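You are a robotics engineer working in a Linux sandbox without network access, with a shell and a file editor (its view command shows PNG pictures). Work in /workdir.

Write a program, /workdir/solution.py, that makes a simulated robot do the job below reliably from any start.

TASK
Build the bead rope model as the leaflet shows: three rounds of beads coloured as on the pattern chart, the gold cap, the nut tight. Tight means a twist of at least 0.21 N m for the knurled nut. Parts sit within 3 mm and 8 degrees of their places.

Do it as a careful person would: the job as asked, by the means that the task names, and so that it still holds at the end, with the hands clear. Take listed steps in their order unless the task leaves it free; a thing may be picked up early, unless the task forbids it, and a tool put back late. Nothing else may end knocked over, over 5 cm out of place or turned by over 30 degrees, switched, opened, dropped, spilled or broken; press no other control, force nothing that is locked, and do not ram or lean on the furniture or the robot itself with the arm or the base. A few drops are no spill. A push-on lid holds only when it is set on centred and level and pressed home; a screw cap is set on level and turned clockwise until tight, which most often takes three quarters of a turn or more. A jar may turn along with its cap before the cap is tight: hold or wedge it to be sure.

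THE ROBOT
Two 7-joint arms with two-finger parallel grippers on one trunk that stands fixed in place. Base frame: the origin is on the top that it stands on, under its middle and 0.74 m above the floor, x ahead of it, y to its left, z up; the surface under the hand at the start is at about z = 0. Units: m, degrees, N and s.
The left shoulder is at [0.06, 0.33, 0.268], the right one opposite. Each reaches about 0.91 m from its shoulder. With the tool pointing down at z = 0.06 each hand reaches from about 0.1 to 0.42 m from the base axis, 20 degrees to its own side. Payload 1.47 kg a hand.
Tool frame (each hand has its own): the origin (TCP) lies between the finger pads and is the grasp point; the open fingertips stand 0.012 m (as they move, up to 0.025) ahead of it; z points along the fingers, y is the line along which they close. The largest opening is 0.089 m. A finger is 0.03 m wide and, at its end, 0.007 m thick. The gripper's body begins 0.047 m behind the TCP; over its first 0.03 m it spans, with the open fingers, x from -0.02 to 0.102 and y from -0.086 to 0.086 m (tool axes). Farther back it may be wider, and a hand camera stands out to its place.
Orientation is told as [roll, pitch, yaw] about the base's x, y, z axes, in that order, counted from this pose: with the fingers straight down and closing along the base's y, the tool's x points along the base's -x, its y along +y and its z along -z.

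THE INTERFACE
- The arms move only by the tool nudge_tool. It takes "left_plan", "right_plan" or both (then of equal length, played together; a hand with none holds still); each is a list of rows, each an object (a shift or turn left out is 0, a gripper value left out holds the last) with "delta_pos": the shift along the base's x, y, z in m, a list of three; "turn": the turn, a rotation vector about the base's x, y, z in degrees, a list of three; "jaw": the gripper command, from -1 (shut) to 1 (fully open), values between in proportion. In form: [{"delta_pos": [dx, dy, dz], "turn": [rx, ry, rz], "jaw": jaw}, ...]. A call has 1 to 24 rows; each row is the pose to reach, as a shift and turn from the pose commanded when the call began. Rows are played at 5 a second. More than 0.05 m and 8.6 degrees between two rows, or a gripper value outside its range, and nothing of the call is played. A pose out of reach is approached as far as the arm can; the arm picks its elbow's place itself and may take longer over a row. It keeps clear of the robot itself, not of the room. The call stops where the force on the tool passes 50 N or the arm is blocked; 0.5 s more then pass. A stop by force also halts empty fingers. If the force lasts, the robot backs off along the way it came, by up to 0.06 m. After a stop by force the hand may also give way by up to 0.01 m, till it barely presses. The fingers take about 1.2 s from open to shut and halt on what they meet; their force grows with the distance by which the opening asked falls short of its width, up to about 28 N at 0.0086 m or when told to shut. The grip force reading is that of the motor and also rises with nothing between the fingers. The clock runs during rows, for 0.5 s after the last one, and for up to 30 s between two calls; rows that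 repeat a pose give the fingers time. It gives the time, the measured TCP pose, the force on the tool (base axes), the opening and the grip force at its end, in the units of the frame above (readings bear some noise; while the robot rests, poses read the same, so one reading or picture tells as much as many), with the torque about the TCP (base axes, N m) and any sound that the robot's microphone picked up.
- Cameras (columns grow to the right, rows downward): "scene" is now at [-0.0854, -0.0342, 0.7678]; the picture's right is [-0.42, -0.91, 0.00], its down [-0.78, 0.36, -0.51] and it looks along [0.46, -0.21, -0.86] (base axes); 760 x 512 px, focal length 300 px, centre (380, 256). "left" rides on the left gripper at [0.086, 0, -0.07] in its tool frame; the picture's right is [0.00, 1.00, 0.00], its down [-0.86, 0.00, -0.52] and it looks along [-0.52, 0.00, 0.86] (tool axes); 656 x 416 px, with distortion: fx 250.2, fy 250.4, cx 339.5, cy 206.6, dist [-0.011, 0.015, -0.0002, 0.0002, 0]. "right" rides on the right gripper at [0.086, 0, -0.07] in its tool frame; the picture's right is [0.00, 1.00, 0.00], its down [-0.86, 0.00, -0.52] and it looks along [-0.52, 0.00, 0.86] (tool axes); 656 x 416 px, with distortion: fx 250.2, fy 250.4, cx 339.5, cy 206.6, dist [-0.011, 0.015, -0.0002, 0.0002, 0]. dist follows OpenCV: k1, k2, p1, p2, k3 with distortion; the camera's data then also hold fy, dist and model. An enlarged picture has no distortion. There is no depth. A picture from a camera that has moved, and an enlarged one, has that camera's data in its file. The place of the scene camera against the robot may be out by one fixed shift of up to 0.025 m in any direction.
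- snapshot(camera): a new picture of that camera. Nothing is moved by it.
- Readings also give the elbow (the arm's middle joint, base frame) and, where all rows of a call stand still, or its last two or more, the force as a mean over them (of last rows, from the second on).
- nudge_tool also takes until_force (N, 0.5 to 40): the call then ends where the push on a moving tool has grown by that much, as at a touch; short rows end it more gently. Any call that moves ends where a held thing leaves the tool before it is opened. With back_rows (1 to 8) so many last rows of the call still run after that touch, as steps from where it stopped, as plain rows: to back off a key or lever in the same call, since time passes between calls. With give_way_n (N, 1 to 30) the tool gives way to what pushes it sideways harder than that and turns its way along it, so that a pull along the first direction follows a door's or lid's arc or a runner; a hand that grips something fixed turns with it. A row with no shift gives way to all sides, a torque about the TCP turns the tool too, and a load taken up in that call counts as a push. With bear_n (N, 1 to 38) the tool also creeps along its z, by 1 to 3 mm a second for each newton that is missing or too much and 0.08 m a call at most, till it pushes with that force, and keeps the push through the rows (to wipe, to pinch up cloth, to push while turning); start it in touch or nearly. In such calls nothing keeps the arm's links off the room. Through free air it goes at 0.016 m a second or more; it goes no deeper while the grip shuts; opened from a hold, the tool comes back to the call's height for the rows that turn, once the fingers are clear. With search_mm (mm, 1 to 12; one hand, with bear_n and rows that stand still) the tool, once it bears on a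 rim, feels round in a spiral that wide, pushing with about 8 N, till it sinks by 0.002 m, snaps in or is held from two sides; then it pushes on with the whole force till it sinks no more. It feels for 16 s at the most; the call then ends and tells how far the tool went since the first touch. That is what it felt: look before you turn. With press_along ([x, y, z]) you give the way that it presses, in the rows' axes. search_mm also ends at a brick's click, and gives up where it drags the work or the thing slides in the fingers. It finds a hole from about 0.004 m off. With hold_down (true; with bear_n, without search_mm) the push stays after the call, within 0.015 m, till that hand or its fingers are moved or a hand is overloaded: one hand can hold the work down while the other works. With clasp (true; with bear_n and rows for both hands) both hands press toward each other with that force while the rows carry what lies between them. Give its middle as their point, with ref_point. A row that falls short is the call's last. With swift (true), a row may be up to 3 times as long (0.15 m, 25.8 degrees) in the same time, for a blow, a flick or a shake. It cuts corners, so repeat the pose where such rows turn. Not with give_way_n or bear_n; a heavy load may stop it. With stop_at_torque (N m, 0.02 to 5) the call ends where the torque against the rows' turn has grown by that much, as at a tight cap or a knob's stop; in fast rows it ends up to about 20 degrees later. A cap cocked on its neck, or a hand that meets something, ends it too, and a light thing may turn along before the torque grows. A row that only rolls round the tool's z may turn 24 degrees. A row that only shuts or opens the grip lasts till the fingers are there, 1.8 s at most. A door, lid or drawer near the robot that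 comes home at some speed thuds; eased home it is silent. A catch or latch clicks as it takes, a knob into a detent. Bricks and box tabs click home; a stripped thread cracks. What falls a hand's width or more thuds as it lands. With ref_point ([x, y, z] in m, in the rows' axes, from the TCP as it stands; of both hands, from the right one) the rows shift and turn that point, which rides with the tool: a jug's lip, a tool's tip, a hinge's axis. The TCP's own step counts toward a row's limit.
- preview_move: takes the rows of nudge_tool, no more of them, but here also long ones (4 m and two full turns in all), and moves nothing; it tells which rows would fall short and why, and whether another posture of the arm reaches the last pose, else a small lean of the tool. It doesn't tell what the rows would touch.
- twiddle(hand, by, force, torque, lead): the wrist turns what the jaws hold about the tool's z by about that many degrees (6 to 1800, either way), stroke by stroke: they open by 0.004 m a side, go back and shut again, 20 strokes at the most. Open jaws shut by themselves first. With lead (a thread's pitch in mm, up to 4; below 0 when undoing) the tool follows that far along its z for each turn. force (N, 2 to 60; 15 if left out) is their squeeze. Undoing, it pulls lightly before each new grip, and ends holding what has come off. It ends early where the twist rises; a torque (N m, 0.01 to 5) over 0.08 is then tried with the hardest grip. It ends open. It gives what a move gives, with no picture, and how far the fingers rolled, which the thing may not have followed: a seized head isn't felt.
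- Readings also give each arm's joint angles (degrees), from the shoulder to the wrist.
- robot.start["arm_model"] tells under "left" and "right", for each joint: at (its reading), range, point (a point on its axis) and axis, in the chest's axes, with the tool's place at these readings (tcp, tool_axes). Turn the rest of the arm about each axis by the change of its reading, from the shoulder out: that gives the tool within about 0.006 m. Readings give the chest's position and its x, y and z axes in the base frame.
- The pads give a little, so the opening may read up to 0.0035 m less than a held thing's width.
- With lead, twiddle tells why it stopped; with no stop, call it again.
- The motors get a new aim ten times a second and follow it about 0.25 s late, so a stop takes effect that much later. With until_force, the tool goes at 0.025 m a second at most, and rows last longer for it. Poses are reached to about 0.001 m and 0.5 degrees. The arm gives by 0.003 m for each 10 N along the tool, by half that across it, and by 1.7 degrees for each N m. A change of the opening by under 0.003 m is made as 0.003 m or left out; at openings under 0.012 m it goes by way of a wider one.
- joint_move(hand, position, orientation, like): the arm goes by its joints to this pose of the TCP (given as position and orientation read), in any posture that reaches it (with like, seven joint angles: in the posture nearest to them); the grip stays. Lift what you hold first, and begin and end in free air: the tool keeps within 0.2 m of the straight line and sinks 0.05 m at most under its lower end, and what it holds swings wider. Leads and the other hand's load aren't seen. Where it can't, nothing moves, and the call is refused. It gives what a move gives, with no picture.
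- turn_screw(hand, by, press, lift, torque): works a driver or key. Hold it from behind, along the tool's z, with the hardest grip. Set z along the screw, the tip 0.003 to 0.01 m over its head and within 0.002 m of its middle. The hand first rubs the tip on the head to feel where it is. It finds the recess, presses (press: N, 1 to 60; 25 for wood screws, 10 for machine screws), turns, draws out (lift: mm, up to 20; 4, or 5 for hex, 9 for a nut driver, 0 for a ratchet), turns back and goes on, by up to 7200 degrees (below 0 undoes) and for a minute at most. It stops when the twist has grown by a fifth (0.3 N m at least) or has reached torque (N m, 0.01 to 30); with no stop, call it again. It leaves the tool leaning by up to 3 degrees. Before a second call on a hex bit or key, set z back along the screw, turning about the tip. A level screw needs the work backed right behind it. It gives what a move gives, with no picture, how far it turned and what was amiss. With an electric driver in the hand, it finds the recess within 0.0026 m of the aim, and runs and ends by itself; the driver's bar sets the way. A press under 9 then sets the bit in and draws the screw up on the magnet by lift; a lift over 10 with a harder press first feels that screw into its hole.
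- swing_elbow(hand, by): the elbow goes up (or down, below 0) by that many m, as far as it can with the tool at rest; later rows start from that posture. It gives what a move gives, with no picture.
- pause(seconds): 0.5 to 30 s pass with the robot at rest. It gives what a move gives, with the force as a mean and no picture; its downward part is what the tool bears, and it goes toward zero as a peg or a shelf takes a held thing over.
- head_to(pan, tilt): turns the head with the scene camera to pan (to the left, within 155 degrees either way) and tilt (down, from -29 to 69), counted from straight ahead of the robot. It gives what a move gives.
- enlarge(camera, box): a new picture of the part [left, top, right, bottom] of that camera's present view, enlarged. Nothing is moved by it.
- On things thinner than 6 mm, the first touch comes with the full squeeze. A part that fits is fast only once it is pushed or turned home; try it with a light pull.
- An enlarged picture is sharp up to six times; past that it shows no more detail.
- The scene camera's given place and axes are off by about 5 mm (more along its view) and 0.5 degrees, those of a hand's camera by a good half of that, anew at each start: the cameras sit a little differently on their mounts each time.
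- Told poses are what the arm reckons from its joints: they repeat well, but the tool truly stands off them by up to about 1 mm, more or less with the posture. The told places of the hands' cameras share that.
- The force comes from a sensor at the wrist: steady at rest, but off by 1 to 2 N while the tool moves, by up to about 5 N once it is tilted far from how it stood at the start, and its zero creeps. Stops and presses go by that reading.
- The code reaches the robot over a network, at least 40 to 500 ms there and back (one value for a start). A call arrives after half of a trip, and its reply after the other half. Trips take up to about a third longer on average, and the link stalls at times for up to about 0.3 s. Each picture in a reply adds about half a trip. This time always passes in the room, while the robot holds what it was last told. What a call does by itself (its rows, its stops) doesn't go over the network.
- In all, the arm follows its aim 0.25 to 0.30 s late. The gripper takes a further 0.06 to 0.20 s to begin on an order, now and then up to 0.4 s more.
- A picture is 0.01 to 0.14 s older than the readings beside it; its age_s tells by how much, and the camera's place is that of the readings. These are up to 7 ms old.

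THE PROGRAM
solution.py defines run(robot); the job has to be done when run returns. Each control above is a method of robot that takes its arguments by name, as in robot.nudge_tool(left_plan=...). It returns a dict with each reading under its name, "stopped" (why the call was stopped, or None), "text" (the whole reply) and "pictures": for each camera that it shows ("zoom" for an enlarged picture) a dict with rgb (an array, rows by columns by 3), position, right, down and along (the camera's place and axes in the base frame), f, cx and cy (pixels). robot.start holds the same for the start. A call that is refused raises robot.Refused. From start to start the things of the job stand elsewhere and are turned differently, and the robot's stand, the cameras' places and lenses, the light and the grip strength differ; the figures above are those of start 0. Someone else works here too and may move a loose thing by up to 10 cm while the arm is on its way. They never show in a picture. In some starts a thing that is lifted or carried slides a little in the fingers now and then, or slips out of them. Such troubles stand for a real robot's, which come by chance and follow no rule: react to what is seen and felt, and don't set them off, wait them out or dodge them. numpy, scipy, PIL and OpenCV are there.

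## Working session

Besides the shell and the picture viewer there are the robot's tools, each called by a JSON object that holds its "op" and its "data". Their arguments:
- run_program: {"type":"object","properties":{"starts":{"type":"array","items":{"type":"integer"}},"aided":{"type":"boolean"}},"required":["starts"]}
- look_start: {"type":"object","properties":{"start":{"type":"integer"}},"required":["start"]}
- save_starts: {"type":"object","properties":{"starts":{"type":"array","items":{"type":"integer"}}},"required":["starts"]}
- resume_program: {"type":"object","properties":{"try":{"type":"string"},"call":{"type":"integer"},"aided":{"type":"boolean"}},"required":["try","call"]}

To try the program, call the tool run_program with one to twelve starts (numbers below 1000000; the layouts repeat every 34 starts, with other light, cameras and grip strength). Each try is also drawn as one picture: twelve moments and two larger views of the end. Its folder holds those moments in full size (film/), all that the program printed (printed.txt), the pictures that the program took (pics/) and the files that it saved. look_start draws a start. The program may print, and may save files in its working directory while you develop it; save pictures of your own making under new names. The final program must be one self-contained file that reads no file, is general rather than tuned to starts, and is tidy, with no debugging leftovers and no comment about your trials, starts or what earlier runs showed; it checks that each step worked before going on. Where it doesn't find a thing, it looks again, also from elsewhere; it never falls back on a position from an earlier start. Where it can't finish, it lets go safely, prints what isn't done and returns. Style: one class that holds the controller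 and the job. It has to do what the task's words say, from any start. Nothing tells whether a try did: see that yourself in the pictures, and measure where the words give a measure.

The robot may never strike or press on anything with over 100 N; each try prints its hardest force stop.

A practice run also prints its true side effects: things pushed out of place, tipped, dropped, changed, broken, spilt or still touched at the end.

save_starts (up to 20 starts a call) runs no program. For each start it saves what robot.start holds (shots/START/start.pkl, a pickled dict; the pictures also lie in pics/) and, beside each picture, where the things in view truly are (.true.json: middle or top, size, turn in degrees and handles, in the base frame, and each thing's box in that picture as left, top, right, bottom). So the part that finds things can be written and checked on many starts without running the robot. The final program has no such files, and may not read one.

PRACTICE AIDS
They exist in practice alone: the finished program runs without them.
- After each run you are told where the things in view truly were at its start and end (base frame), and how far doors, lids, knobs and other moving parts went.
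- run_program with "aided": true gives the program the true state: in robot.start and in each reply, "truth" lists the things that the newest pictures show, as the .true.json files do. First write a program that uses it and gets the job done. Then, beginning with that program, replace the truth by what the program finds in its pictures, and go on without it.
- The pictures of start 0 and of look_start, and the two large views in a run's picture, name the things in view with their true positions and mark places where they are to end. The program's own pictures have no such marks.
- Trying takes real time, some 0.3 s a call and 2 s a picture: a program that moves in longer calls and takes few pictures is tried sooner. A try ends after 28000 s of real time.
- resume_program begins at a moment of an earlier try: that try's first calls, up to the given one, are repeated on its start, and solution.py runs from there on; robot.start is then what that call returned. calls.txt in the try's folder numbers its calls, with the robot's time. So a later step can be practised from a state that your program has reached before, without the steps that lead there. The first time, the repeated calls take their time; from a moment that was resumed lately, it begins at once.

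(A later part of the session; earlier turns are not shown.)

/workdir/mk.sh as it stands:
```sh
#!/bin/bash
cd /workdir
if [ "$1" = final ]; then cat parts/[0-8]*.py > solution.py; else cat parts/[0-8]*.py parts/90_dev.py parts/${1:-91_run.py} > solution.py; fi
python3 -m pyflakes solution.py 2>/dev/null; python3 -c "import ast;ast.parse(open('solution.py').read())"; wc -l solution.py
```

View /workdir/v/a.png

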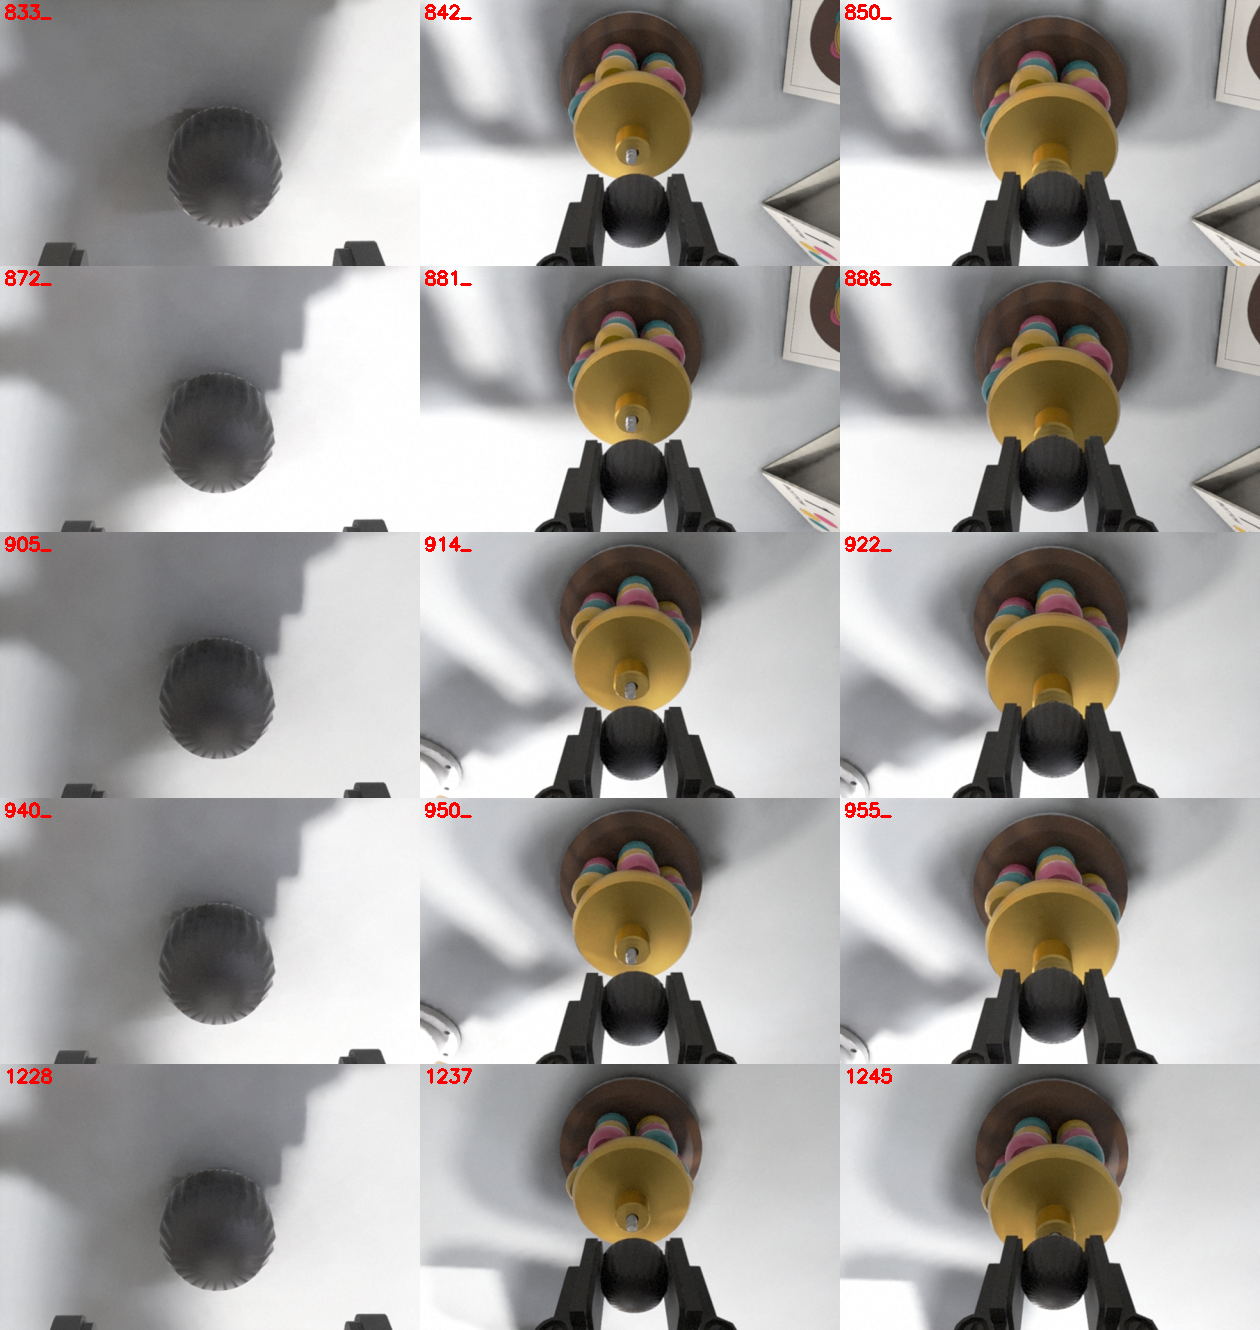

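```bash
cd /workdir && cp -r parts parts_044 && ./mk.sh && grep -n -A28 "def fit_held" solution.py; grep -h -B6 "turn_nut" runs/041_start*/log.txt runs/038_start*/log.txt | grep "lower (None" | cut -c1-100
```

```text
1725 solution.py
865:    def fit_held(self, view):
866-        """The held part's middle and axis in the tool frame, or None if the view doesn't show it."""
867-        place, axes = view.tool
868-        kind, middle, axis = self.held.kind, self.held.middle, self.held.axis
869-        moves, doubt = np.vstack([axes.T, axes.T[:2]]), [0.003, 0.001, 0.003, 2, 10]
870-        guesses = [(middle, axis)]
871-        for _ in range(2):
872-            best = max((self.fit_part(view, kind, place + axes @ m, axes @ a, moves, doubt) for m, a in guesses),
873-                       key=lambda fit: fit.share)
874-            if best.share > 0.75:
875-                break
876-            guesses = [(middle + [x, 0, z], Rotation.from_euler("y", tilt, degrees=True).apply(axis))
877-                       for x in (-0.004, 0, 0.004) for z in np.arange(-0.008, 0.0081, 0.002) for tilt in (-15, 0, 15)]
878-        if best.share < 0.5:
879-            return None
880-        return SimpleNamespace(kind=kind, middle=(best.middle - place) @ axes, axis=best.axis @ axes, share=best.share)
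881-
882-    def slide_nut(self, view, shade, guess, tilt, heading, reach):
883-        """Slides the outline of the nut, resting at this tilt, over the desk; gives the pose at which it matches best."""
884-        turn = Rotation.from_euler("yz", [tilt, heading], degrees=True)
885-        body = turn.apply(self.solid(NUT.shape, 48) - NUT.middle * UP)
886-        middle = self.on_level(view, self.project(view, guess), -body[:, 2].min())
887-        points, normals = self.outline(view, body, self.placing(middle, np.zeros(3)), 60)
888-        middles = middle + np.array(list(product(*[np.arange(-reach, reach, 0.0003)] * 2, [0])))
889-        pixels, step = self.project(view, middles[:, None] + points), 0.0003 * self.scale(view, middle) * normals
890-        matches = np.sqrt(np.minimum(np.abs(self.sample(shade, pixels + step) - self.sample(shade, pixels - step)), 0.15)).mean(1)
891-        return SimpleNamespace(middle=middles[matches.argmax()], turn=turn, axis=turn.apply(UP), match=matches.max())
892-
893-    def fit_nut(self, view, thing):
 840.9 c717 p137 lower (None, [124.0, 131.7], [0.8, -0.4, 0.6])
 960.2 c734 p140 lower (None, [124.0, 131.8], [0.5, -1.5, 0.5])
1117.6 c778 p152 lower (None, [124.0, 131.3], [0.2, 0.2, 0.1])
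 959.7 c732 p137 lower (None, [124.0, 131.3], [3.6, -0.3, -0.3])
 913.1 c715 p137 lower (None, [124.0, 131.6], [-0.9, -2.5, 0.6])
 982.9 c748 p148 lower (None, [124.0, 131.9], [-0.7, -1.5, 0.5])
 945.6 c765 p153 lower (None, [124.0, 131.5], [0.7, -0.4, 0.6])
 822.3 c696 p135 lower (None, [124.0, 131.9], [0.1, -1.0, 0.7])
1113.5 c831 p161 lower (None, [124.0, 131.4], [0.3, -0.4, -0.5])
1219.9 c794 p150 lower (None, [124.0, 131.6], [0.2, -0.9, 0.1])
1090.4 c742 p140 lower (None, [124.0, 131.8], [-0.2, -0.5, 1.0])
1006.2 c707 p141 lower (None, [124.0, 131.6], [0.0, 0.0, 0.3])
 882.0 c749 p140 lower (None, [124.0, 131.2], [3.1, -1.3, -2.4])
 983.1 c741 p146 lower (None, [124.0, 131.8], [-0.7, 0.5, 0.5])
1391.3 c884 p168 lower (None, [124.0, 131.0], [0.5, -0.3, 0.6])
 894.6 c703 p134 lower (None, [124.0, 131.5], [3.1, -0.6, -0.2])
 951.6 c783 p150 lower (None, [124.0, 132.1], [-0.1, -0.8, 0.2])
 970.5 c719 p143 lower (None, [124.0, 131.7], [0.3, -0.7, 0.4])
```

{"op": "run_program", "data": {"starts": [20428,20426], "aided": true}}

```text
start 20428: the program ran to its end; ended at 1400 s after 874 calls; force stops 0; side effects: none; picture: runs/045_start20428/film.png
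truly, at the start (base frame, m): pin stand middle [0.403, -0.148, 0.068], turned -45.0 degrees; pink model bead middle [0.295, -0.109, 0.011], turned 52.0 degrees; yellow model bead middle [0.491, -0.273, 0.011], turned -75.0 degrees; teal model bead middle [0.529, -0.374, 0.011], turned 110.0 degrees; pink model bead middle [0.159, -0.207, 0.011], turned 52.0 degrees; yellow model bead middle [0.324, -0.236, 0.011], turned -98.0 degrees; teal model bead middle [0.544, -0.185, 0.011], turned -86.0 degrees; teal model bead middle [0.39, -0.538, 0.011], turned -114.0 degrees; pink model bead middle [0.333, -0.338, 0.011], turned -168.0 degrees; yellow model bead middle [0.377, 0.003, 0.011], turned 175.0 degrees; teal model bead middle [0.057, -0.052, 0.011], turned -25.0 degrees; pink model bead middle [0.197, 0.159, 0.011], turned -36.0 degrees; yellow model bead middle [0.591, -0.257, 0.011], turned -35.0 degrees; yellow model bead middle [0.538, -0.49, 0.011], turned -165.0 degrees; teal model bead middle [0.295, 0.098, 0.011], turned 45.0 degrees; pink model bead middle [0.448, -0.436, 0.011], turned 83.0 degrees
truly, at the end (base frame, m): pin stand middle [0.403, -0.148, 0.068], turned -45.0 degrees; pink model bead middle [0.38, -0.125, 0.037], turned 70.0 degrees; yellow model bead middle [0.436, -0.139, 0.037], turned -53.0 degrees; teal model bead middle [0.395, -0.179, 0.037], turned 154.0 degrees; pink model bead middle [0.394, -0.179, 0.081], turned 29.0 degrees; yellow model bead middle [0.371, -0.156, 0.037], turned -85.0 degrees; teal model bead middle [0.412, -0.116, 0.037], turned -67.0 degrees; teal model bead middle [0.371, -0.156, 0.081], turned -56.0 degrees; pink model bead middle [0.426, -0.171, 0.037], turned -109.0 degrees; yellow model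 bead middle [0.411, -0.116, 0.059], turned 158.0 degrees; teal model bead middle [0.435, -0.139, 0.081], turned 41.0 degrees; pink model bead middle [0.434, -0.139, 0.059], turned -63.0 degrees; yellow model bead middle [0.394, -0.179, 0.059], turned 7.0 degrees; yellow model bead middle [0.426, -0.171, 0.081], turned -68.0 degrees; teal model bead middle [0.426, -0.171, 0.059], turned 22.0 degrees; pink model bead middle [0.371, -0.156, 0.059], turned 127.0 degrees
The bead rope model is built and its nut is tight: it bore 0.44 N m.
1399.7 END 858 s real, calls 874 [3, 3, 3, 3, 3, 3] True True True [18.0, 8.0, 29.0, 44.0, 19.0, 20.0, 36.0]

start 20426: the program ran to its end; ended at 1388 s after 836 calls; force stops 0; side effects: none; picture: runs/045_start20426/film.png
truly, at the start (base frame, m): pin stand middle [0.445, -0.137, 0.068], turned 153.0 degrees; pink model bead middle [0.443, -0.343, 0.011], turned -123.0 degrees; yellow model bead middle [0.382, -0.279, 0.011], turned -44.0 degrees; teal model bead middle [0.602, -0.365, 0.011], turned 23.0 degrees; pink model bead middle [0.105, 0.143, 0.011], turned -24.0 degrees; yellow model bead middle [0.185, -0.127, 0.011], turned 119.0 degrees; teal model bead middle [0.554, -0.205, 0.011], turned -76.0 degrees; teal model bead middle [0.474, -0.39, 0.011], turned 112.0 degrees; pink model bead middle [0.579, -0.308, 0.011], turned -4.0 degrees; yellow model bead middle [0.168, -0.031, 0.011], turned -155.0 degrees; teal model bead middle [0.34, -0.014, 0.011], turned -100.0 degrees; pink model bead middle [0.128, 0.016, 0.011], turned -177.0 degrees; yellow model bead middle [0.339, -0.232, 0.011], turned 5.0 degrees; yellow model bead middle [0.426, -0.462, 0.011], turned 147.0 degrees;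 teal model bead middle [0.307, -0.346, 0.011], turned -13.0 degrees; pink model bead middle [0.391, -0.521, 0.011], turned -108.0 degrees
truly, at the end (base frame, m): pin stand middle [0.445, -0.137, 0.068], turned 153.0 degrees; pink model bead middle [0.444, -0.105, 0.037], turned -94.0 degrees; yellow model bead middle [0.476, -0.151, 0.037], turned -20.0 degrees; teal model bead middle [0.476, -0.152, 0.081], turned 1.0 degrees; pink model bead middle [0.472, -0.118, 0.081], turned -40.0 degrees; yellow model bead middle [0.473, -0.118, 0.059], turned 103.0 degrees; teal model bead middle [0.473, -0.119, 0.037], turned -36.0 degrees; teal model bead middle [0.443, -0.103, 0.059], turned 162.0 degrees; pink model bead middle [0.447, -0.17, 0.037], turned 10.0 degrees; yellow model bead middle [0.417, -0.155, 0.059], turned 150.0 degrees; teal model bead middle [0.417, -0.155, 0.037], turned -105.0 degrees; pink model bead middle [0.474, -0.151, 0.059], turned 174.0 degrees; yellow model bead middle [0.416, -0.122, 0.037], turned 36.0 degrees; yellow model bead middle [0.447, -0.169, 0.081], turned -152.0 degrees; teal model bead middle [0.415, -0.123, 0.081], turned 14.0 degrees; pink model bead middle [0.415, -0.123, 0.059], turned -42.0 degrees
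The bead rope model is built and its nut is tight: it bore 0.51 N m.
1387.3 END 791 s real, calls 836 [3, 3, 3, 3, 3, 3] True True True [15.0, 26.0, 35.0, 51.0]
```

```bash
cd /workdir && sed -n "/plan_grip ('nut'/,\$p" runs/045_start20428/log.txt | cut -c1-190 | head -40; grep calibrate runs/045_start20428/log.txt; echo; sed -n 800,830p runs/044_start20428/calls.txt | tr '\n' ';'
```

```text
1068.3 c737 p141 plan_grip ('nut', [439.4, -312.4], [180.0, 0.0], [0.2, 0.19], 0.0)
1077.4 c745 p144 fit_resting (0.34, [-5.6, -1.9], [0.0, 0.0, 1.0])
1085.4 c749 p144 take (0.0293, [0.1, 0.0, 17.4])
1093.1 c754 p145 fit_held [0.97, [-0.6, 0.1, 17.1], [0.9, -0.0]]
1093.1 c754 p145 fit_stand [403.8, -147.0, -45.2]
1102.7 c762 p146 fit_held [0.97, [-0.6, 0.1, 17.0], [0.5, -0.0]]
1102.7 c762 p146 fit_stand [403.9, -147.3, -45.2]
1110.1 REPLY nudge_tool stopped in row 4 (right hand): the force on the tool changed by as much as was asked; the  None | right_position: [0.4036, -0.1472, 0.1625] / right_wrist_force: [-0.1
1110.1 c767 p146 lower (None, [124.0, 134.4], [-0.1, -0.4, 0.9])
1118.1 c771 p146 right_posture ('LEFT', [15.9, 0.3, -21.1, 123.2, 0.7, 56.2, -0.8])
1123.9 REPLY nudge_tool stopped in row 12 (right hand): the force on the tool changed by as much as was asked; the None | right_position: [0.5184, -0.3695, 0.0288] / right_wrist_force: [-0.4
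1126.8 c776 p146 put_down (1, [403.9, -147.3, -45.2])
1126.8 c776 p146 plan_grip ('nut', [518.0, -369.5], [180.0, 0.0], [0.19, 0.19], 0.0)
1129.8 c778 p146 right_posture ('LEFT', [14.8, 0.3, -19.8, 123.4, 0.3, 55.9, -0.4])
1132.3 c780 p146 right_posture ('LEFT', [14.7, 0.4, -19.8, 123.0, 0.5, 56.7, -0.5])
1136.5 c786 p149 fit_resting (0.37, [-5.2, -0.9], [0.0, 0.0, 1.0])
1144.4 c790 p149 take (0.0293, [0.3, 0.0, 17.3])
1147.3 c792 p149 right_posture ('LEFT', [13.6, 0.5, -18.6, 123.0, 0.3, 56.4, 0.1])
1153.7 c796 p150 fit_held [0.97, [-0.2, 0.1, 16.7], [1.0, 0.4]]
1153.7 c796 p150 fit_stand [403.8, -147.1, -45.2]
1159.9 c801 p151 fit_held [0.83, [-0.2, 0.1, 16.7], [0.6, 0.5]]
1159.9 c801 p151 fit_stand [403.8, -147.4, -45.2]
1163.4 REPLY nudge_tool stopped in row 5 (right hand): the force on the tool changed by as much as was asked; the  None | right_position: [0.4039, -0.1491, 0.1594] / right_wrist_force: [1.0,
1163.4 c803 p151 lower (None, [124.0, 131.7], [1.0, -0.6, -1.6])
1167.8 c804 p151 turn_nut (0.01, [-1.8, -1.3, 159.1], 180.0, [-3.7, -8.0, 7.2], 0.0288, 483)
1172.7 c808 p152 fit_stand [403.7, -147.0, -45.2]
1172.7 c808 p152 seen_at (True, 'nut', 0.46, [-0.6, -0.7, 0.4], [0.7, 0.2])
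1172.7 c808 p152 confirm (True, [3, 3, 3, 3, 3, 3])
1180.9 c813 p153 fit_stand [403.7, -146.4, -45.2]
1192.5 c821 p153 grip_nut ([-0.6, -1.3, 149.9], [0.2, 0.3, 0.1], [-0.06, 0.03, 0.0], [-1.4, -2.3, 1.3], 0.0295, 499)
1260.7 REPLY twiddle None None | right_position: [0.4036, -0.1483, 0.1452] / right_wrist_force: [0.0, -0.4, -0.5] / right_mean force: [0.29, -0.13, -0.72] / right_gripper_width: 0.0445 / fin
1267.3 c828 p154 fit_stand [404.2, -147.1, -45.2]
1267.3 c828 p154 seen_at (True, 'nut', 0.82, [-1.0, -0.8, -0.5], [-0.7, 0.7])
1267.3 c828 p154 confirm (True, [3, 3, 3, 3, 3, 3])
1283.1 c836 p155 fit_stand [404.1, -146.8, -45.2]
1292.0 c841 p155 grip_nut ([-0.7, -1.0, 149.1], [0.0, -0.3, -0.2], [0.02, 0.0, 0.01], [-1.1, -2.8, 1.4], 0.0288, 712)
1352.4 REPLY twiddle the twist at the wrist rose to the torque asked for None | right_position: [0.4032, -0.1481, 0.1462] / right_wrist_force: [-0.2, 0.4, -0.5] / right_mean force: [-0.12, 0
1356.5 c846 p156 fit_stand [404.1, -147.0, -45.2]
1356.5 c846 p156 seen_at (True, 'nut', 0.79, [-0.6, -0.6, 1.1], [-0.2, -0.2])
1356.5 c846 p156 confirm (True, [3, 3, 3, 3, 3, 3])
  56.5 c40 p14 calibrate ([-0.5, 1.3, 2.3], [0.2, 0.0, 0.2], array([ 0.4038, -0.1473, 15.2276]))

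800 1158.4 s nudge_tool;801 1159.7 s nudge_tool;802 1161.9 s nudge_tool;803 1164.2 s joint_move;804 1165.2 s nudge_tool;805 1166.6 s joint_move;806 1166.9 s snapshot;807 1167.5 s preview_move;808 1168.9 s nudge_tool;809 1169.2 s snapshot;810 1170.8 s pause;811 1171.1 s enlarge;812 1172.9 s nudge_tool;813 1175.4 s nudge_tool;814 1177.2 s nudge_tool;815 1178.5 s nudge_tool;816 1180.0 s nudge_tool;817 1184.0 s nudge_tool;818 1185.1 s nudge_tool;819 1186.4 s pause;820 1186.8 s enlarge;821 1188.1 s nudge_tool;822 1190.0 s nudge_tool;823 1191.2 s nudge_tool;824 1192.5 s pause;825 1192.9 s enlarge;826 1194.3 s nudge_tool;827 1196.0 s nudge_tool;828 1197.3 s nudge_tool;829 1198.4 s nudge_tool;830 1202.5 s nudge_tool;
```

```bash
cd /workdir && ls && wc -l parts/* && md5sum final_042.py solution.py
```

```text
ba.pkl
ba.py
ba2.py
chk.py
e33.py
e34.py
e35.py
e36.py
e5.npy
ed.py
final_034.py
final_039.py
final_042.py
ld.py
lib.py
m1.py
m2.py
m3.py
m4.py
m5.py
m6.py
m7.py
mk.sh
mkres.py
mont.py
nl.py
nl2.py
off.py
parts
parts_019
parts_021
parts_024
parts_030
parts_033
parts_038
parts_041
parts_044
pics
runs
sh.py
shots
slips.py
solution.py
start0
survey.pkl
t1.py
t10.py
t11.py
t12.py
t13.pkl
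t13.py
t14.py
t15.py
t16.py
t17.py
t18.py
t19.py
t1b.py
t2.py
t20.py
t21.py
t22.py
t23.py
t24.pkl
t24.py
t25.py
t26.py
t27.py
t28.py
t29.py
t3.py
t30.py
t31.py
t32.py
t33.py
t34.py
t35.py
t36.py
t37.py
t38.py
t39.py
t4.py
t40.py
t41.py
t42.py
t43.py
t44.py
t45.pkl
t45.py
t46.py
t47.py
t48.py
t49.py
t5.py
t50.py
t51.py
t52.py
t53.py
t54.py
t6.py
t7.py
t8.py
t9.py
tr.py
v
    87 parts/00_head.py
   281 parts/10_motion.py
   302 parts/20_vision.py
   268 parts/25_fit.py
   201 parts/30_map.py
   496 parts/40_job.py
    53 parts/90_dev.py
    37 parts/91_run.py
    27 parts/92_ba.py
    60 parts/93_drop.py
    24 parts/94_exp.py
    57 parts/95_nut.py
    15 parts/96_glare.py
    58 parts/97_blind.py
  1966 total
37dcf7c58f9690657b9d66aa43d021c3  final_042.py
0ff56fca54079f3132db881bde0c8a0a  solution.py
```

```bash
cd /workdir && cat parts/40_job*
```

```text
    # ------------------------------------------------------------------ taking a part

    @staticmethod
    def must(condition, trouble):
        if not condition:
            raise RuntimeError(trouble)

    def has_lost(self):
        return self.held is not None and self.width() < GRIP_OPENING + 0.004

    def move(self, *ways, **options):
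        """A move that has to end where it was sent, with whatever the hand holds."""
        stopped = self.go(*ways, **options)
        self.must(not self.has_lost(), "a part slipped out of the fingers")
        self.must(not stopped, f"the hand was stopped on its way: {stopped}")
        miss = self.pose() - ways[-1]
        self.must(np.linalg.norm(miss[:3]) < 0.008 and np.abs((miss[3:] + 180) % 360 - 180).max() < 5, "the arm fell short")

    def follow(self, ways, **options):
        """Goes along a route, with the elbow set right at each of its raised poses."""
        self.must(ways is not None, "no free way was found")
        for way in ways:
            self.move(way, **options)
            self.right_posture()
            self.must(self.state["right_joint angles"][5] > 0, "the wrist has flipped over")

    def travel(self, goal):
        self.follow(self.route(goal, self.width()))
        self.move(goal)

    @staticmethod
    def lies(thing):
        return thing.axis[2] < 0.8

    def grip_poses(self, thing, yaws, grips, depth=0.005):
        """The workable poses that have a part between the fingertips; a grip is a pitch and an offset along the tool's x."""
        part, poses = PARTS[thing.kind], []
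        middle = np.append(thing.place[:2], part.radius if self.lies(thing) else part.middle)
        for yaw, (pitch, offset) in product(yaws, grips):
            axes = self.axes_of([0, 0, 0, yaw, pitch])
            if middle[2] + (axes @ [-offset, 0, depth])[2] > 0.015 * abs(axes[2, 0]):
                poses.append([*(middle - axes @ [offset, 0, self.fingertip(part.width) - depth]), yaw, pitch])
        return self.workable(np.reshape(poses, (-1, 5)))

    def grips(self, thing, offset):
        """Groups of poses for taking a part, from the best (upright, or so that it can be stood up) to the last resort."""
        yaws = self.bearing(thing.place) + TWISTS
        if self.lies(thing):
            ends = np.array([0, 180] if thing.kind in COLOURS and thing.axis[2] < 0.3 else [180])
            yield self.grip_poses(thing, np.degrees(np.arctan2(thing.axis[1], thing.axis[0])) + ends, [(-15, -0.007)])
        else:
            yield self.grip_poses(thing, yaws, [(0, offset)], PARTS[thing.kind].depth)
        for pitches in ((-2, 2), (-10, 10), (-20, 20), (-30, 30), (40, 50)):
            yield self.grip_poses(thing, yaws, [(pitch, -0.005 * np.sign(pitch)) for pitch in pitches])
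        yield self.grip_poses(thing, np.append(yaws, yaws + 5), list(product(range(-35, 51, 5), (-0.011, 0.011))))

    def plan_grip(self, things, offset, twist):
        """The one of these things that is easiest to take, with the grip's pose and the way there; None if there is none."""
        def effort(pose):
            sideways = self.axes_of(pose)[:, 2] @ self.unit(self.bearing(pose) + 90)
            return abs(self.polar(pose)[3] - twist) / 100 + 5 * np.linalg.norm(pose[:2] - self.stand[:2]) + 15 * abs(sideways)

        for least, *groups in zip([0.003] * 6 + [0], *(self.grips(thing, offset) for thing in things)):
            options = []
            for thing, poses in zip(things, groups):
                gaps = self.clearance(poses, PARTS[thing.kind].width + SPARE_OPENING, self.obstacles(but=thing))
                options += [(effort(pose) - 1000 * min(gap, 0.012), thing, pose) for pose, gap in zip(poses, gaps) if gap > least]
            marks = list(self.grip_marks)
            for _, thing, pose in sorted(options, key=lambda option: option[0]):
                if sum((np.abs(pose - other) < [0.02, 0.02, 0.02, 25, 1]).all() for other in marks) > 1:
                    continue
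                marks += [pose, pose]
                ways = self.route(pose + HOVER, PARTS[thing.kind].width + SPARE_OPENING)
                if ways is not None:
                    return thing, pose, ways
        return None

    def open_to_reach(self, thing, pose):
        """Tells whether the arm reaches a grip. Opened wider, the fingers are shorter and may go nearer to the robot."""
        ways, balls = [pose + HOVER, pose], self.obstacles(but=thing)
        if self.in_reach(ways):
            return True
        for opening in (0.06, 0.075, WIDEST_OPENING):
            if self.clearance(self.path(ways, step=0.02), opening, balls).min() < 0.002:
                break
            self.set_opening(opening)
            if self.in_reach(ways):
                return True
        return False

    def take(self, kind, offset, twist):
        """Tries once to pick up a part of this kind; a part that isn't as expected is only noted.

        A grip gets a mark when the hand sets out for it and another when it is tried; two marks rule it out.
        """
        part = PARTS[kind]
        opening = part.width + SPARE_OPENING
        plan = self.plan_grip(self.of_kind(kind), offset, twist)
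        if plan is None:
            self.things, self.grip_marks = [thing for thing in self.things if thing.kind != kind], []
            raise RuntimeError(f"no {kind} part was found within reach")
        thing, pose, ways = plan
        planned, axis = thing.place, thing.axis

        def unchanged():
            self.notice()
            return (self.stand_sure and any(other is thing for other in self.things)
                    and np.linalg.norm(thing.place - planned) < 0.004 + 0.3 * part.radius
                    and self.clearance([pose], opening, self.obstacles(but=thing))[0] > 0)

        self.grip_marks.append(pose)
        self.follow(ways, opening=opening)
        if not unchanged():
            return
        self.grip_marks.append(pose)
        if not self.open_to_reach(thing, pose):
            return
        opening = self.width()
        self.move(pose + HOVER)
        if not unchanged():
            self.grip_marks.pop()
            return
        fit = self.fit_resting(self.look_closely(thing.place + self.solid([(part.radius + 0.025, 0)], 12)), thing)
        if fit is None:
            self.forget(thing)
            return
        thing.place, thing.axis = np.append(fit.middle[:2], BLOB_HEIGHT), fit.axis
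        if (fit.axis @ axis if kind == "nut" else abs(fit.axis @ axis)) < 0.92:
            return
        pose = pose + np.append(thing.place - planned, [0, 0])
        self.move(pose + HOVER / 2)
        self.go(pose, step=0.004, until_force=6)
        if self.pose()[2] < pose[2] + 0.003:
            self.set_opening(GRIP_OPENING)
        if not (part.height if self.lies(thing) else part.width) - 0.004 < self.width() < part.width + 0.004:
            self.set_opening(opening)
            self.move(pose + HOVER)
            return
        place, axes = self.tool()
        axis = fit.axis @ axes
        self.held = SimpleNamespace(kind=kind, middle=(fit.middle - place) @ axes * [1, 0, 1],
                                    axis=-axis if kind in COLOURS and 0.4 * axis[0] < axis[2] else axis)
        self.forget(thing)
        self.grip_marks = []
        self.move(pose - np.append(HOVER[2] * axes[:, 2], [0, 0]))

    # ------------------------------------------------------------------ a part in the hand

    def held_points(self, tool, margin):
        """Points round the held part, in the base frame."""
        part, (place, axes) = PARTS[self.held.kind], tool
        turn = Rotation.align_vectors([self.held.axis], [UP])[0]
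        points = self.solid(part.shape + part.rings, 16) - part.middle * UP
        points *= 1 + margin / np.linalg.norm(points, axis=1, keepdims=True)
        return place + (self.held.middle + turn.apply(points)) @ axes.T

    @staticmethod
    def upright_pitch(held):
        return np.degrees(np.arctan2(held.axis[0], -held.axis[2]))

    def is_askew(self, held):
        """Tells whether a part sits too askew in the hand to be put on the stand."""
        return abs(self.upright_pitch(held)) > 13 or abs(held.axis[1]) > 0.1

    def held_pose(self, held, foot, yaw, pitch=None):
        """The pose at this yaw that has the held part upright with its foot at this place."""
        pose = np.array([0, 0, 0, yaw, self.upright_pitch(held) if pitch is None else pitch])
        pose[:3] = foot + PARTS[held.kind].middle * UP - self.axes_of(pose) @ held.middle
        return pose

    def held_foot(self):
        place, axes = self.tool()
        return place + axes @ (self.held.middle - PARTS[self.held.kind].middle * self.held.axis)

    def let_go(self, spare):
        self.set_opening(self.width() + spare)
        self.held = None

    def plan_rest(self):
        """A pose that sets the held part on a free spot of the desk, as nearly upright as the grip allows."""
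        part, balls, pitch = PARTS[self.held.kind], self.obstacles(), self.upright_pitch(self.held)
        spots = self.pin_foot(None) + self.solid([(radius, 0) for radius in np.arange(0.13, 0.3, 0.02)], 40)
        sides = ConvexHull(self.visited + [self.stand[:2]]).equations
        spots = spots[(spots[:, :2] @ sides[:, :2].T + sides[:, 2]).max(1) < 0.02]
        room = (np.linalg.norm(spots[:, None] + BLOB_HEIGHT * UP - balls[:, :3], axis=2) - balls[:, 3]).min(1) - part.radius
        spots = spots[np.argsort(np.abs(self.polar_radius(spots) - 0.45) / 10 - np.minimum(room, 0.05))[:12]]
        tilts = [np.clip(pitch, -30, 63), *range(-24, 57, 8)] if abs(self.held.axis[1]) < 0.5 else [0]
        for tilt in sorted(tilts, key=lambda other: -np.cos(np.radians(other - pitch))):
            poses = self.workable(np.array([self.held_pose(self.held, spot, self.bearing(spot) + twist, tilt)
                                            for spot in spots for twist in TWISTS[1::3]]))
            gaps = self.clearance(poses, part.width + SPARE_OPENING, balls, load=True)
            costs = np.abs([self.polar(pose)[3] - 180 for pose in poses]) / 1e5 - gaps
            for k in np.argsort(costs)[:8]:
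                if gaps[k] > 0.005 and self.route(poses[k] + HOVER, self.width()) is not None:
                    return poses[k]
        raise RuntimeError("no free spot was found to put a part down")

    def put_down(self):
        """Puts the held part on the desk, to be gripped anew."""
        pose = self.plan_rest()
        self.travel(pose + HOVER)
        self.move(pose + HOVER / 2)
        self.go(pose - 0.1 * HOVER, step=0.003, until_force=3)
        place, axes = self.tool()
        place = np.append((place + axes @ self.held.middle)[:2], BLOB_HEIGHT)
        self.things.append(SimpleNamespace(kind=self.held.kind, place=place, axis=UP))
        self.let_go(SPARE_OPENING)
        self.move(self.pose() + HOVER)

    # ------------------------------------------------------------------ putting a part on the stand

    def deepest(self, held, pin, yaw):
        """How low the foot of a held bead can go along its pin at this yaw, with the fingers clear of the other pins."""
        heights = np.arange(PIN_TOP + 0.005, PIN_TOP - 0.0201, -0.001)
        poses = self.held_pose(held, self.pin_foot(pin), yaw) + heights[:, None] * [0, 0, 1, 0, 0]
        gaps = self.clearance(poses, BEAD.width + 0.004, np.vstack([self.stand_balls(), self.room_balls()]))
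        return heights[max(np.cumprod(gaps > 0.001).sum() - 1, 0)]

    def next_yaw(self, yaws):
        """The first of these yaws over the stand that hasn't had its two tries in the present step."""
        tries = (np.abs((np.subtract.outer(yaws, self.tried_yaws) + 180) % 360 - 180) < 12).sum(1)
        return yaws[np.argmin(tries // 2)]

    def plan_seat(self, held, pin):
        """The yaw at which a bead can be lowered farthest along its pin."""
        inward = self.stand[2] + 60.0 * pin + 180
        yaws = inward + np.concatenate([np.arange(-30, 31, 5.0), np.arange(150, 211, 5.0)])
        yaws = self.workable(np.array([self.held_pose(held, self.pin_foot(pin), yaw) for yaw in yaws]))[:, 3]
        self.must(len(yaws), "a pin is out of reach")
        return self.next_yaw(sorted(yaws, key=lambda yaw: max(self.deepest(held, pin, yaw), PIN_TOP - 0.015)
                                    + 1e-5 * abs(yaw - inward) + 1e-4 * abs((yaw - inward + 90) % 180 - 90)))

    def line_up(self, pin, yaw):
        """Brings the held part just over a pin, by eye; tells whether that worked."""
        top = ROD_TOP if pin is None else PIN_TOP
        self.tried_yaws.append(yaw)
        self.travel(self.held_pose(self.held, self.pin_foot(pin) + (ROD_TOP + 0.025) * UP, yaw))
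        for _ in range(5):
            view = self.look_closely(np.vstack([self.stand_points(), self.held_points(self.tool(), 0.008)]))
            self.must(not self.has_lost(), "a part slipped out of the fingers")
            held = self.fit_held(view)
            self.held = held or self.held
            if not self.track_stand(view):
                return False
            if held is None or self.is_askew(held):
                self.put_down()
                return False
            pose = self.held_pose(held, self.pin_foot(pin) + (top + 0.005) * UP, yaw)
            close = (np.abs(pose - self.pose())[:3] < [0.003, 0.003, 0.006]).all()
            if pose[2] < self.pose()[2] - 0.01:
                self.move(self.raised(pose, self.pose()[2]))
                self.move(pose, step=0.005, until_force=6)
            self.settle(pose)
            if close:
                return True
        return False

    def lower(self, pin, yaw, height, force):
        """Lowers the held part along a pin till its foot is at this height or it is stopped; gives the height reached."""
        self.go(self.held_pose(self.held, self.pin_foot(pin) + height * UP, yaw), step=0.003, until_force=force)
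        return self.held_foot()[2]

    def seen_at(self, kind, middle, view):
        """Tells whether a part of this kind shows in the view, upright with its middle at this place."""
        fit = self.fit_part(view, kind, middle, UP, np.eye(3)[[0, 1, 2, 0, 1]], [0.001, 0.001, 0.001, 2, 2], (6, 3, 2))
        return bool(fit.share > 0.4 and self.colour_share(view, kind, middle) > 0.55
                    and np.linalg.norm(fit.middle - middle) < 0.004 and fit.axis[2] > np.cos(np.radians(7)))

    def confirm(self, test):
        """Looks at the stand from above, from one side after another, till a view passes the test."""
        twist = self.polar(self.pose())[3]
        for turn in (0, 60, 120):
            if turn or np.linalg.norm(self.pose()[:3] - np.append(self.stand[:2], VIEW_HEIGHT)) > 0.06:
                view = self.above_stand(twist + turn * np.sign(175 - twist))
            else:
                view = self.look_closely(self.stand_points())
            if self.track_stand(view) and test(view):
                return True
        return False

    def check_bead(self, pin):
        """Counts the next bead of a pin as put on if it shows there."""
        level = self.filled[pin]
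        self.filled[pin] += self.confirm(lambda view: self.seen_at(self.plan[level][pin], self.bead_seat(pin, level), view))

    def check_cap(self):
        self.capped = True
        self.capped = self.confirm(lambda view: self.seen_at("cap", self.pin_foot(None) + (CAP_SEAT + CAP.middle) * UP, view))

    def check_nut(self):
        """Looks for the nut on the rod: on the cap if it was run down, else anywhere along the thread."""
        heights = NUT_SEAT + NUT.middle + np.array([0] if self.snug else [0.005, 0.001])
        self.nut_on = self.confirm(lambda view: any(self.seen_at("nut", self.pin_foot(None) + z * UP, view) for z in heights))
        self.snug = self.snug and self.nut_on

    def thread_bead(self, pin):
        """Tries once to put the held bead on its pin."""
        yaw = self.plan_seat(self.held, pin)
        if not self.line_up(pin, yaw):
            return
        goal = min(self.deepest(self.held, pin, yaw), PIN_TOP - 0.006)
        entered = self.lower(pin, yaw, goal, 4) < PIN_TOP - 0.004
        if entered or self.has_lost():
            self.let_go(0.005)
        self.move(self.raised(self.pose(), 0.18), step=0.02)
        if self.held is None:
            self.check_bead(pin)
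        else:
            self.stand_sure = False

    def put_cap(self):
        """Tries once to put the held cap on the centre rod."""
        yaw = self.next_yaw(self.bearing(self.stand) + np.array([90, 130, 170]))
        if not self.line_up(None, yaw):
            return
        if self.lower(None, yaw, CAP_SEAT - 0.004, 4) < CAP_SEAT + 0.004 or self.has_lost():
            self.let_go(0.01)
        self.move(self.raised(self.pose(), VIEW_HEIGHT), step=0.02)
        if self.held is None:
            self.check_cap()

    # ------------------------------------------------------------------ the nut

    def turn_nut(self, degrees, rest):
        """Turns the gripped nut clockwise about the rod, pressing on it so that the stand keeps still; gives the torque felt.

        The hand yields to sideways forces; rest is the reading from before the nut bore on anything.
        """
        rod = (self.pin_foot(None) - self.tool()[0]) * [1, 1, 0]
        shift = 0.00012 * np.subtract(self.state["right_wrist_force"], rest["right_wrist_force"]) * [1, 1, 0]
        rows = [{"turn": [0, 0, -angle], "delta_pos": shift.tolist()} for angle in range(5, degrees + 1, 5)]
        reply = self.order("nudge_tool", right_plan=rows, ref_point=rod.tolist(), bear_n=NUT_PRESS)
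        self.must(not reply["stopped"], f"the hand was stopped while turning the nut: {reply['stopped']}")
        return reply["right_ft_torque"][2] - rest["right_ft_torque"][2]

    def leave_nut(self):
        self.set_opening(NUT.width + 0.012)
        self.move(self.raised(self.pose(), VIEW_HEIGHT), step=0.02)
        self.right_posture()
        self.check_nut()

    def put_nut(self):
        """Tries once to set the held nut on the rod and to start it on the thread."""
        yaw = self.next_yaw(self.bearing(self.stand) + np.array([270, 235, 200]))
        if not self.line_up(None, yaw):
            return
        rest = dict(self.state)
        if self.lower(None, yaw, NUT_SEAT - 0.003, 4) < ROD_TOP - 0.0015 and not self.has_lost():
            self.held, self.nut_on = None, True
            self.turn_nut(90, rest)
            self.leave_nut()
        else:
            self.move(self.raised(self.pose(), VIEW_HEIGHT), step=0.02)
            self.put_down()

    def grip_nut(self):
        """Grips the nut on the rod from above; gives the reading from just before."""
        yaw = self.next_yaw(self.bearing(self.stand) + NUT_TWISTS)
        self.tried_yaws.append(yaw)
        self.travel(np.array([*self.stand[:2], VIEW_HEIGHT, yaw, 0]))
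        self.must(self.track_stand(self.look_closely(self.stand_points())), "the stand isn't where it was")
        pose = np.array([*self.stand[:2], NUT_GRIP, yaw, 0])
        self.move(pose + HOVER / 2, opening=NUT.width + 0.01)
        self.move(pose, step=0.005, until_force=6)
        self.must(not self.settle(pose), "the hand was stopped at the nut")
        rest = self.order("pause", seconds=0.5)
        self.set_opening(GRIP_OPENING)
        self.must(abs(self.width() - NUT.width) < 0.004, "the nut isn't between the fingers")
        self.tried_yaws.pop()
        return rest

    def run_down_nut(self):
        """Spins the nut down the thread for some turns, or till it is snug."""
        self.grip_nut()
        self.snug = bool(self.order("twiddle", hand="right", by=1800, force=15, torque=0.07, lead=1)["stopped"])
        self.leave_nut()

    def tighten_nut(self):
        """Turns the snug nut on in short steps, till it has borne an ample torque or the pads slide off."""
        rest = self.grip_nut()
        for _ in range(int(self.polar(self.pose())[3] - 5) // 25):
            if self.pose()[2] < NUT_GRIP - 0.005 or self.nut_bore(AMPLE_TORQUE, 3):
                break
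            self.torques.append(self.turn_nut(25, rest))
        self.leave_nut()

    def nut_bore(self, torque, times):
        return sum(felt >= torque for felt in self.torques) >= times

    def is_tight(self):
        """Tells whether the nut has borne an ample torque or, in many steps, at least a sufficient one."""
        return self.snug and (self.nut_bore(AMPLE_TORQUE, 3) or len(self.torques) >= 15 and self.nut_bore(TIGHT_TORQUE, 3))

    # ------------------------------------------------------------------ the job

    def fetch(self, kind, pin):
        """Tries once to pick up a part, with the grip that suits its place on the stand."""
        offset, twist = 0.0, 180.0
        if pin is not None:
            depth = self.fingertip(BEAD.width) - BEAD.depth
            yaw = self.plan_seat(SimpleNamespace(kind=kind, middle=np.array([-0.002, 0, depth]), axis=-UP), pin)
            offset = 0.005 * np.sign(self.unit(yaw) @ (self.pin_foot(pin) - self.pin_foot(None)))
            twist = (yaw - self.bearing(self.stand)) % 360
        self.take(kind, offset, twist)

    def add(self, kind, pin, put_on, check):
        """Tries once to fetch a part and to put it on. One that is missing on the desk is also sought on the stand."""
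        if self.held is None:
            if self.missing() > self.not_found or not self.of_kind(kind):
                self.look_round()
            needed = self.still_needed(kind)
            if len(self.of_kind(kind)) < needed:
                check()
            if self.still_needed(kind) == needed and self.stand_sure:
                self.fetch(kind, pin)
        if self.held is not None and self.is_askew(self.held):
            self.put_down()
        elif self.held is not None:
            put_on()

    def fasten_nut(self):
        """Takes the nut one stage farther."""
        if not self.nut_on:
            self.torques = []
            self.add("nut", None, self.put_nut, self.check_nut)
        elif not self.snug:
            self.run_down_nut()
        else:
            self.tighten_nut()

    def recover(self):
        """Gets the hand clear after a mishap and looks at what lies under it."""
        if self.has_lost() or self.nut_on:
            self.let_go(0.03)
        self.go(self.raised(self.pose(), max(self.pose()[2], VIEW_HEIGHT)), step=0.02)
        if self.plan is not None:
            self.notice()
        if self.is_wound_up():
            self.unwind()

    def persist(self, step, done, tries=16):
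        """Repeats a step, recovering from each mishap, till it is seen to be done; tells whether it is."""
        troubles, troubled, self.tried_yaws = [], False, []
        for _ in range(tries):
            try:
                if troubled:
                    troubled = False
                    self.recover()
                if self.plan is not None and not self.stand_sure:
                    self.measure_stand()
                if not done():
                    step()
                if done():
                    return True
            except (RuntimeError, ValueError, self.robot.Refused) as trouble:
                troubles, troubled = troubles + [str(trouble)], True
                if troubles.count(str(trouble)) > 5:
                    break
                print(f"Trying again: {trouble}")
        return False

    def build(self):
        """Takes the leaflet's steps in their order, up to the first that can't be done."""
        if not self.persist(self.survey, lambda: self.plan is not None, tries=3):
            return
        for level, pin in product(range(3), (0, 2, 4, 1, 3, 5)):
            step = partial(self.add, self.plan[level][pin], pin, partial(self.thread_bead, pin), partial(self.check_bead, pin))
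            if not self.persist(step, lambda: self.filled[pin] > level):
                return
        if self.persist(partial(self.add, "cap", None, self.put_cap, self.check_cap), lambda: self.capped):
            self.persist(self.fasten_nut, self.is_tight, tries=24)

    def finish(self):
        """Puts down what the hand may still hold, lifts it clear and tells what isn't done."""
        def lift_clear():
            self.recover()
            if self.held is not None:
                self.put_down()
            self.go(self.raised(self.pose(), max(self.pose()[2], TRAVEL_HEIGHTS[2])))

        self.stand_sure = True
        self.persist(lift_clear, lambda: self.held is None and self.pose()[2] > TRAVEL_HEIGHTS[1], tries=4)
        steps = {f"round {level + 1} of the beads": min(self.filled) > level for level in range(3)}
        steps.update({"the gold cap": self.capped, "the nut on the rod": self.nut_on, "the nut tight": self.is_tight()})
        missing = [name for name, done in steps.items() if not done]
        if missing:
            print("Not done: " + ", ".join(missing))
        else:
            print(f"The bead rope model is built and its nut is tight: it bore {max(self.torques):.2f} N m.")


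def run(robot):
    job = BeadRope(robot)
    job.build()
    job.finish()
```

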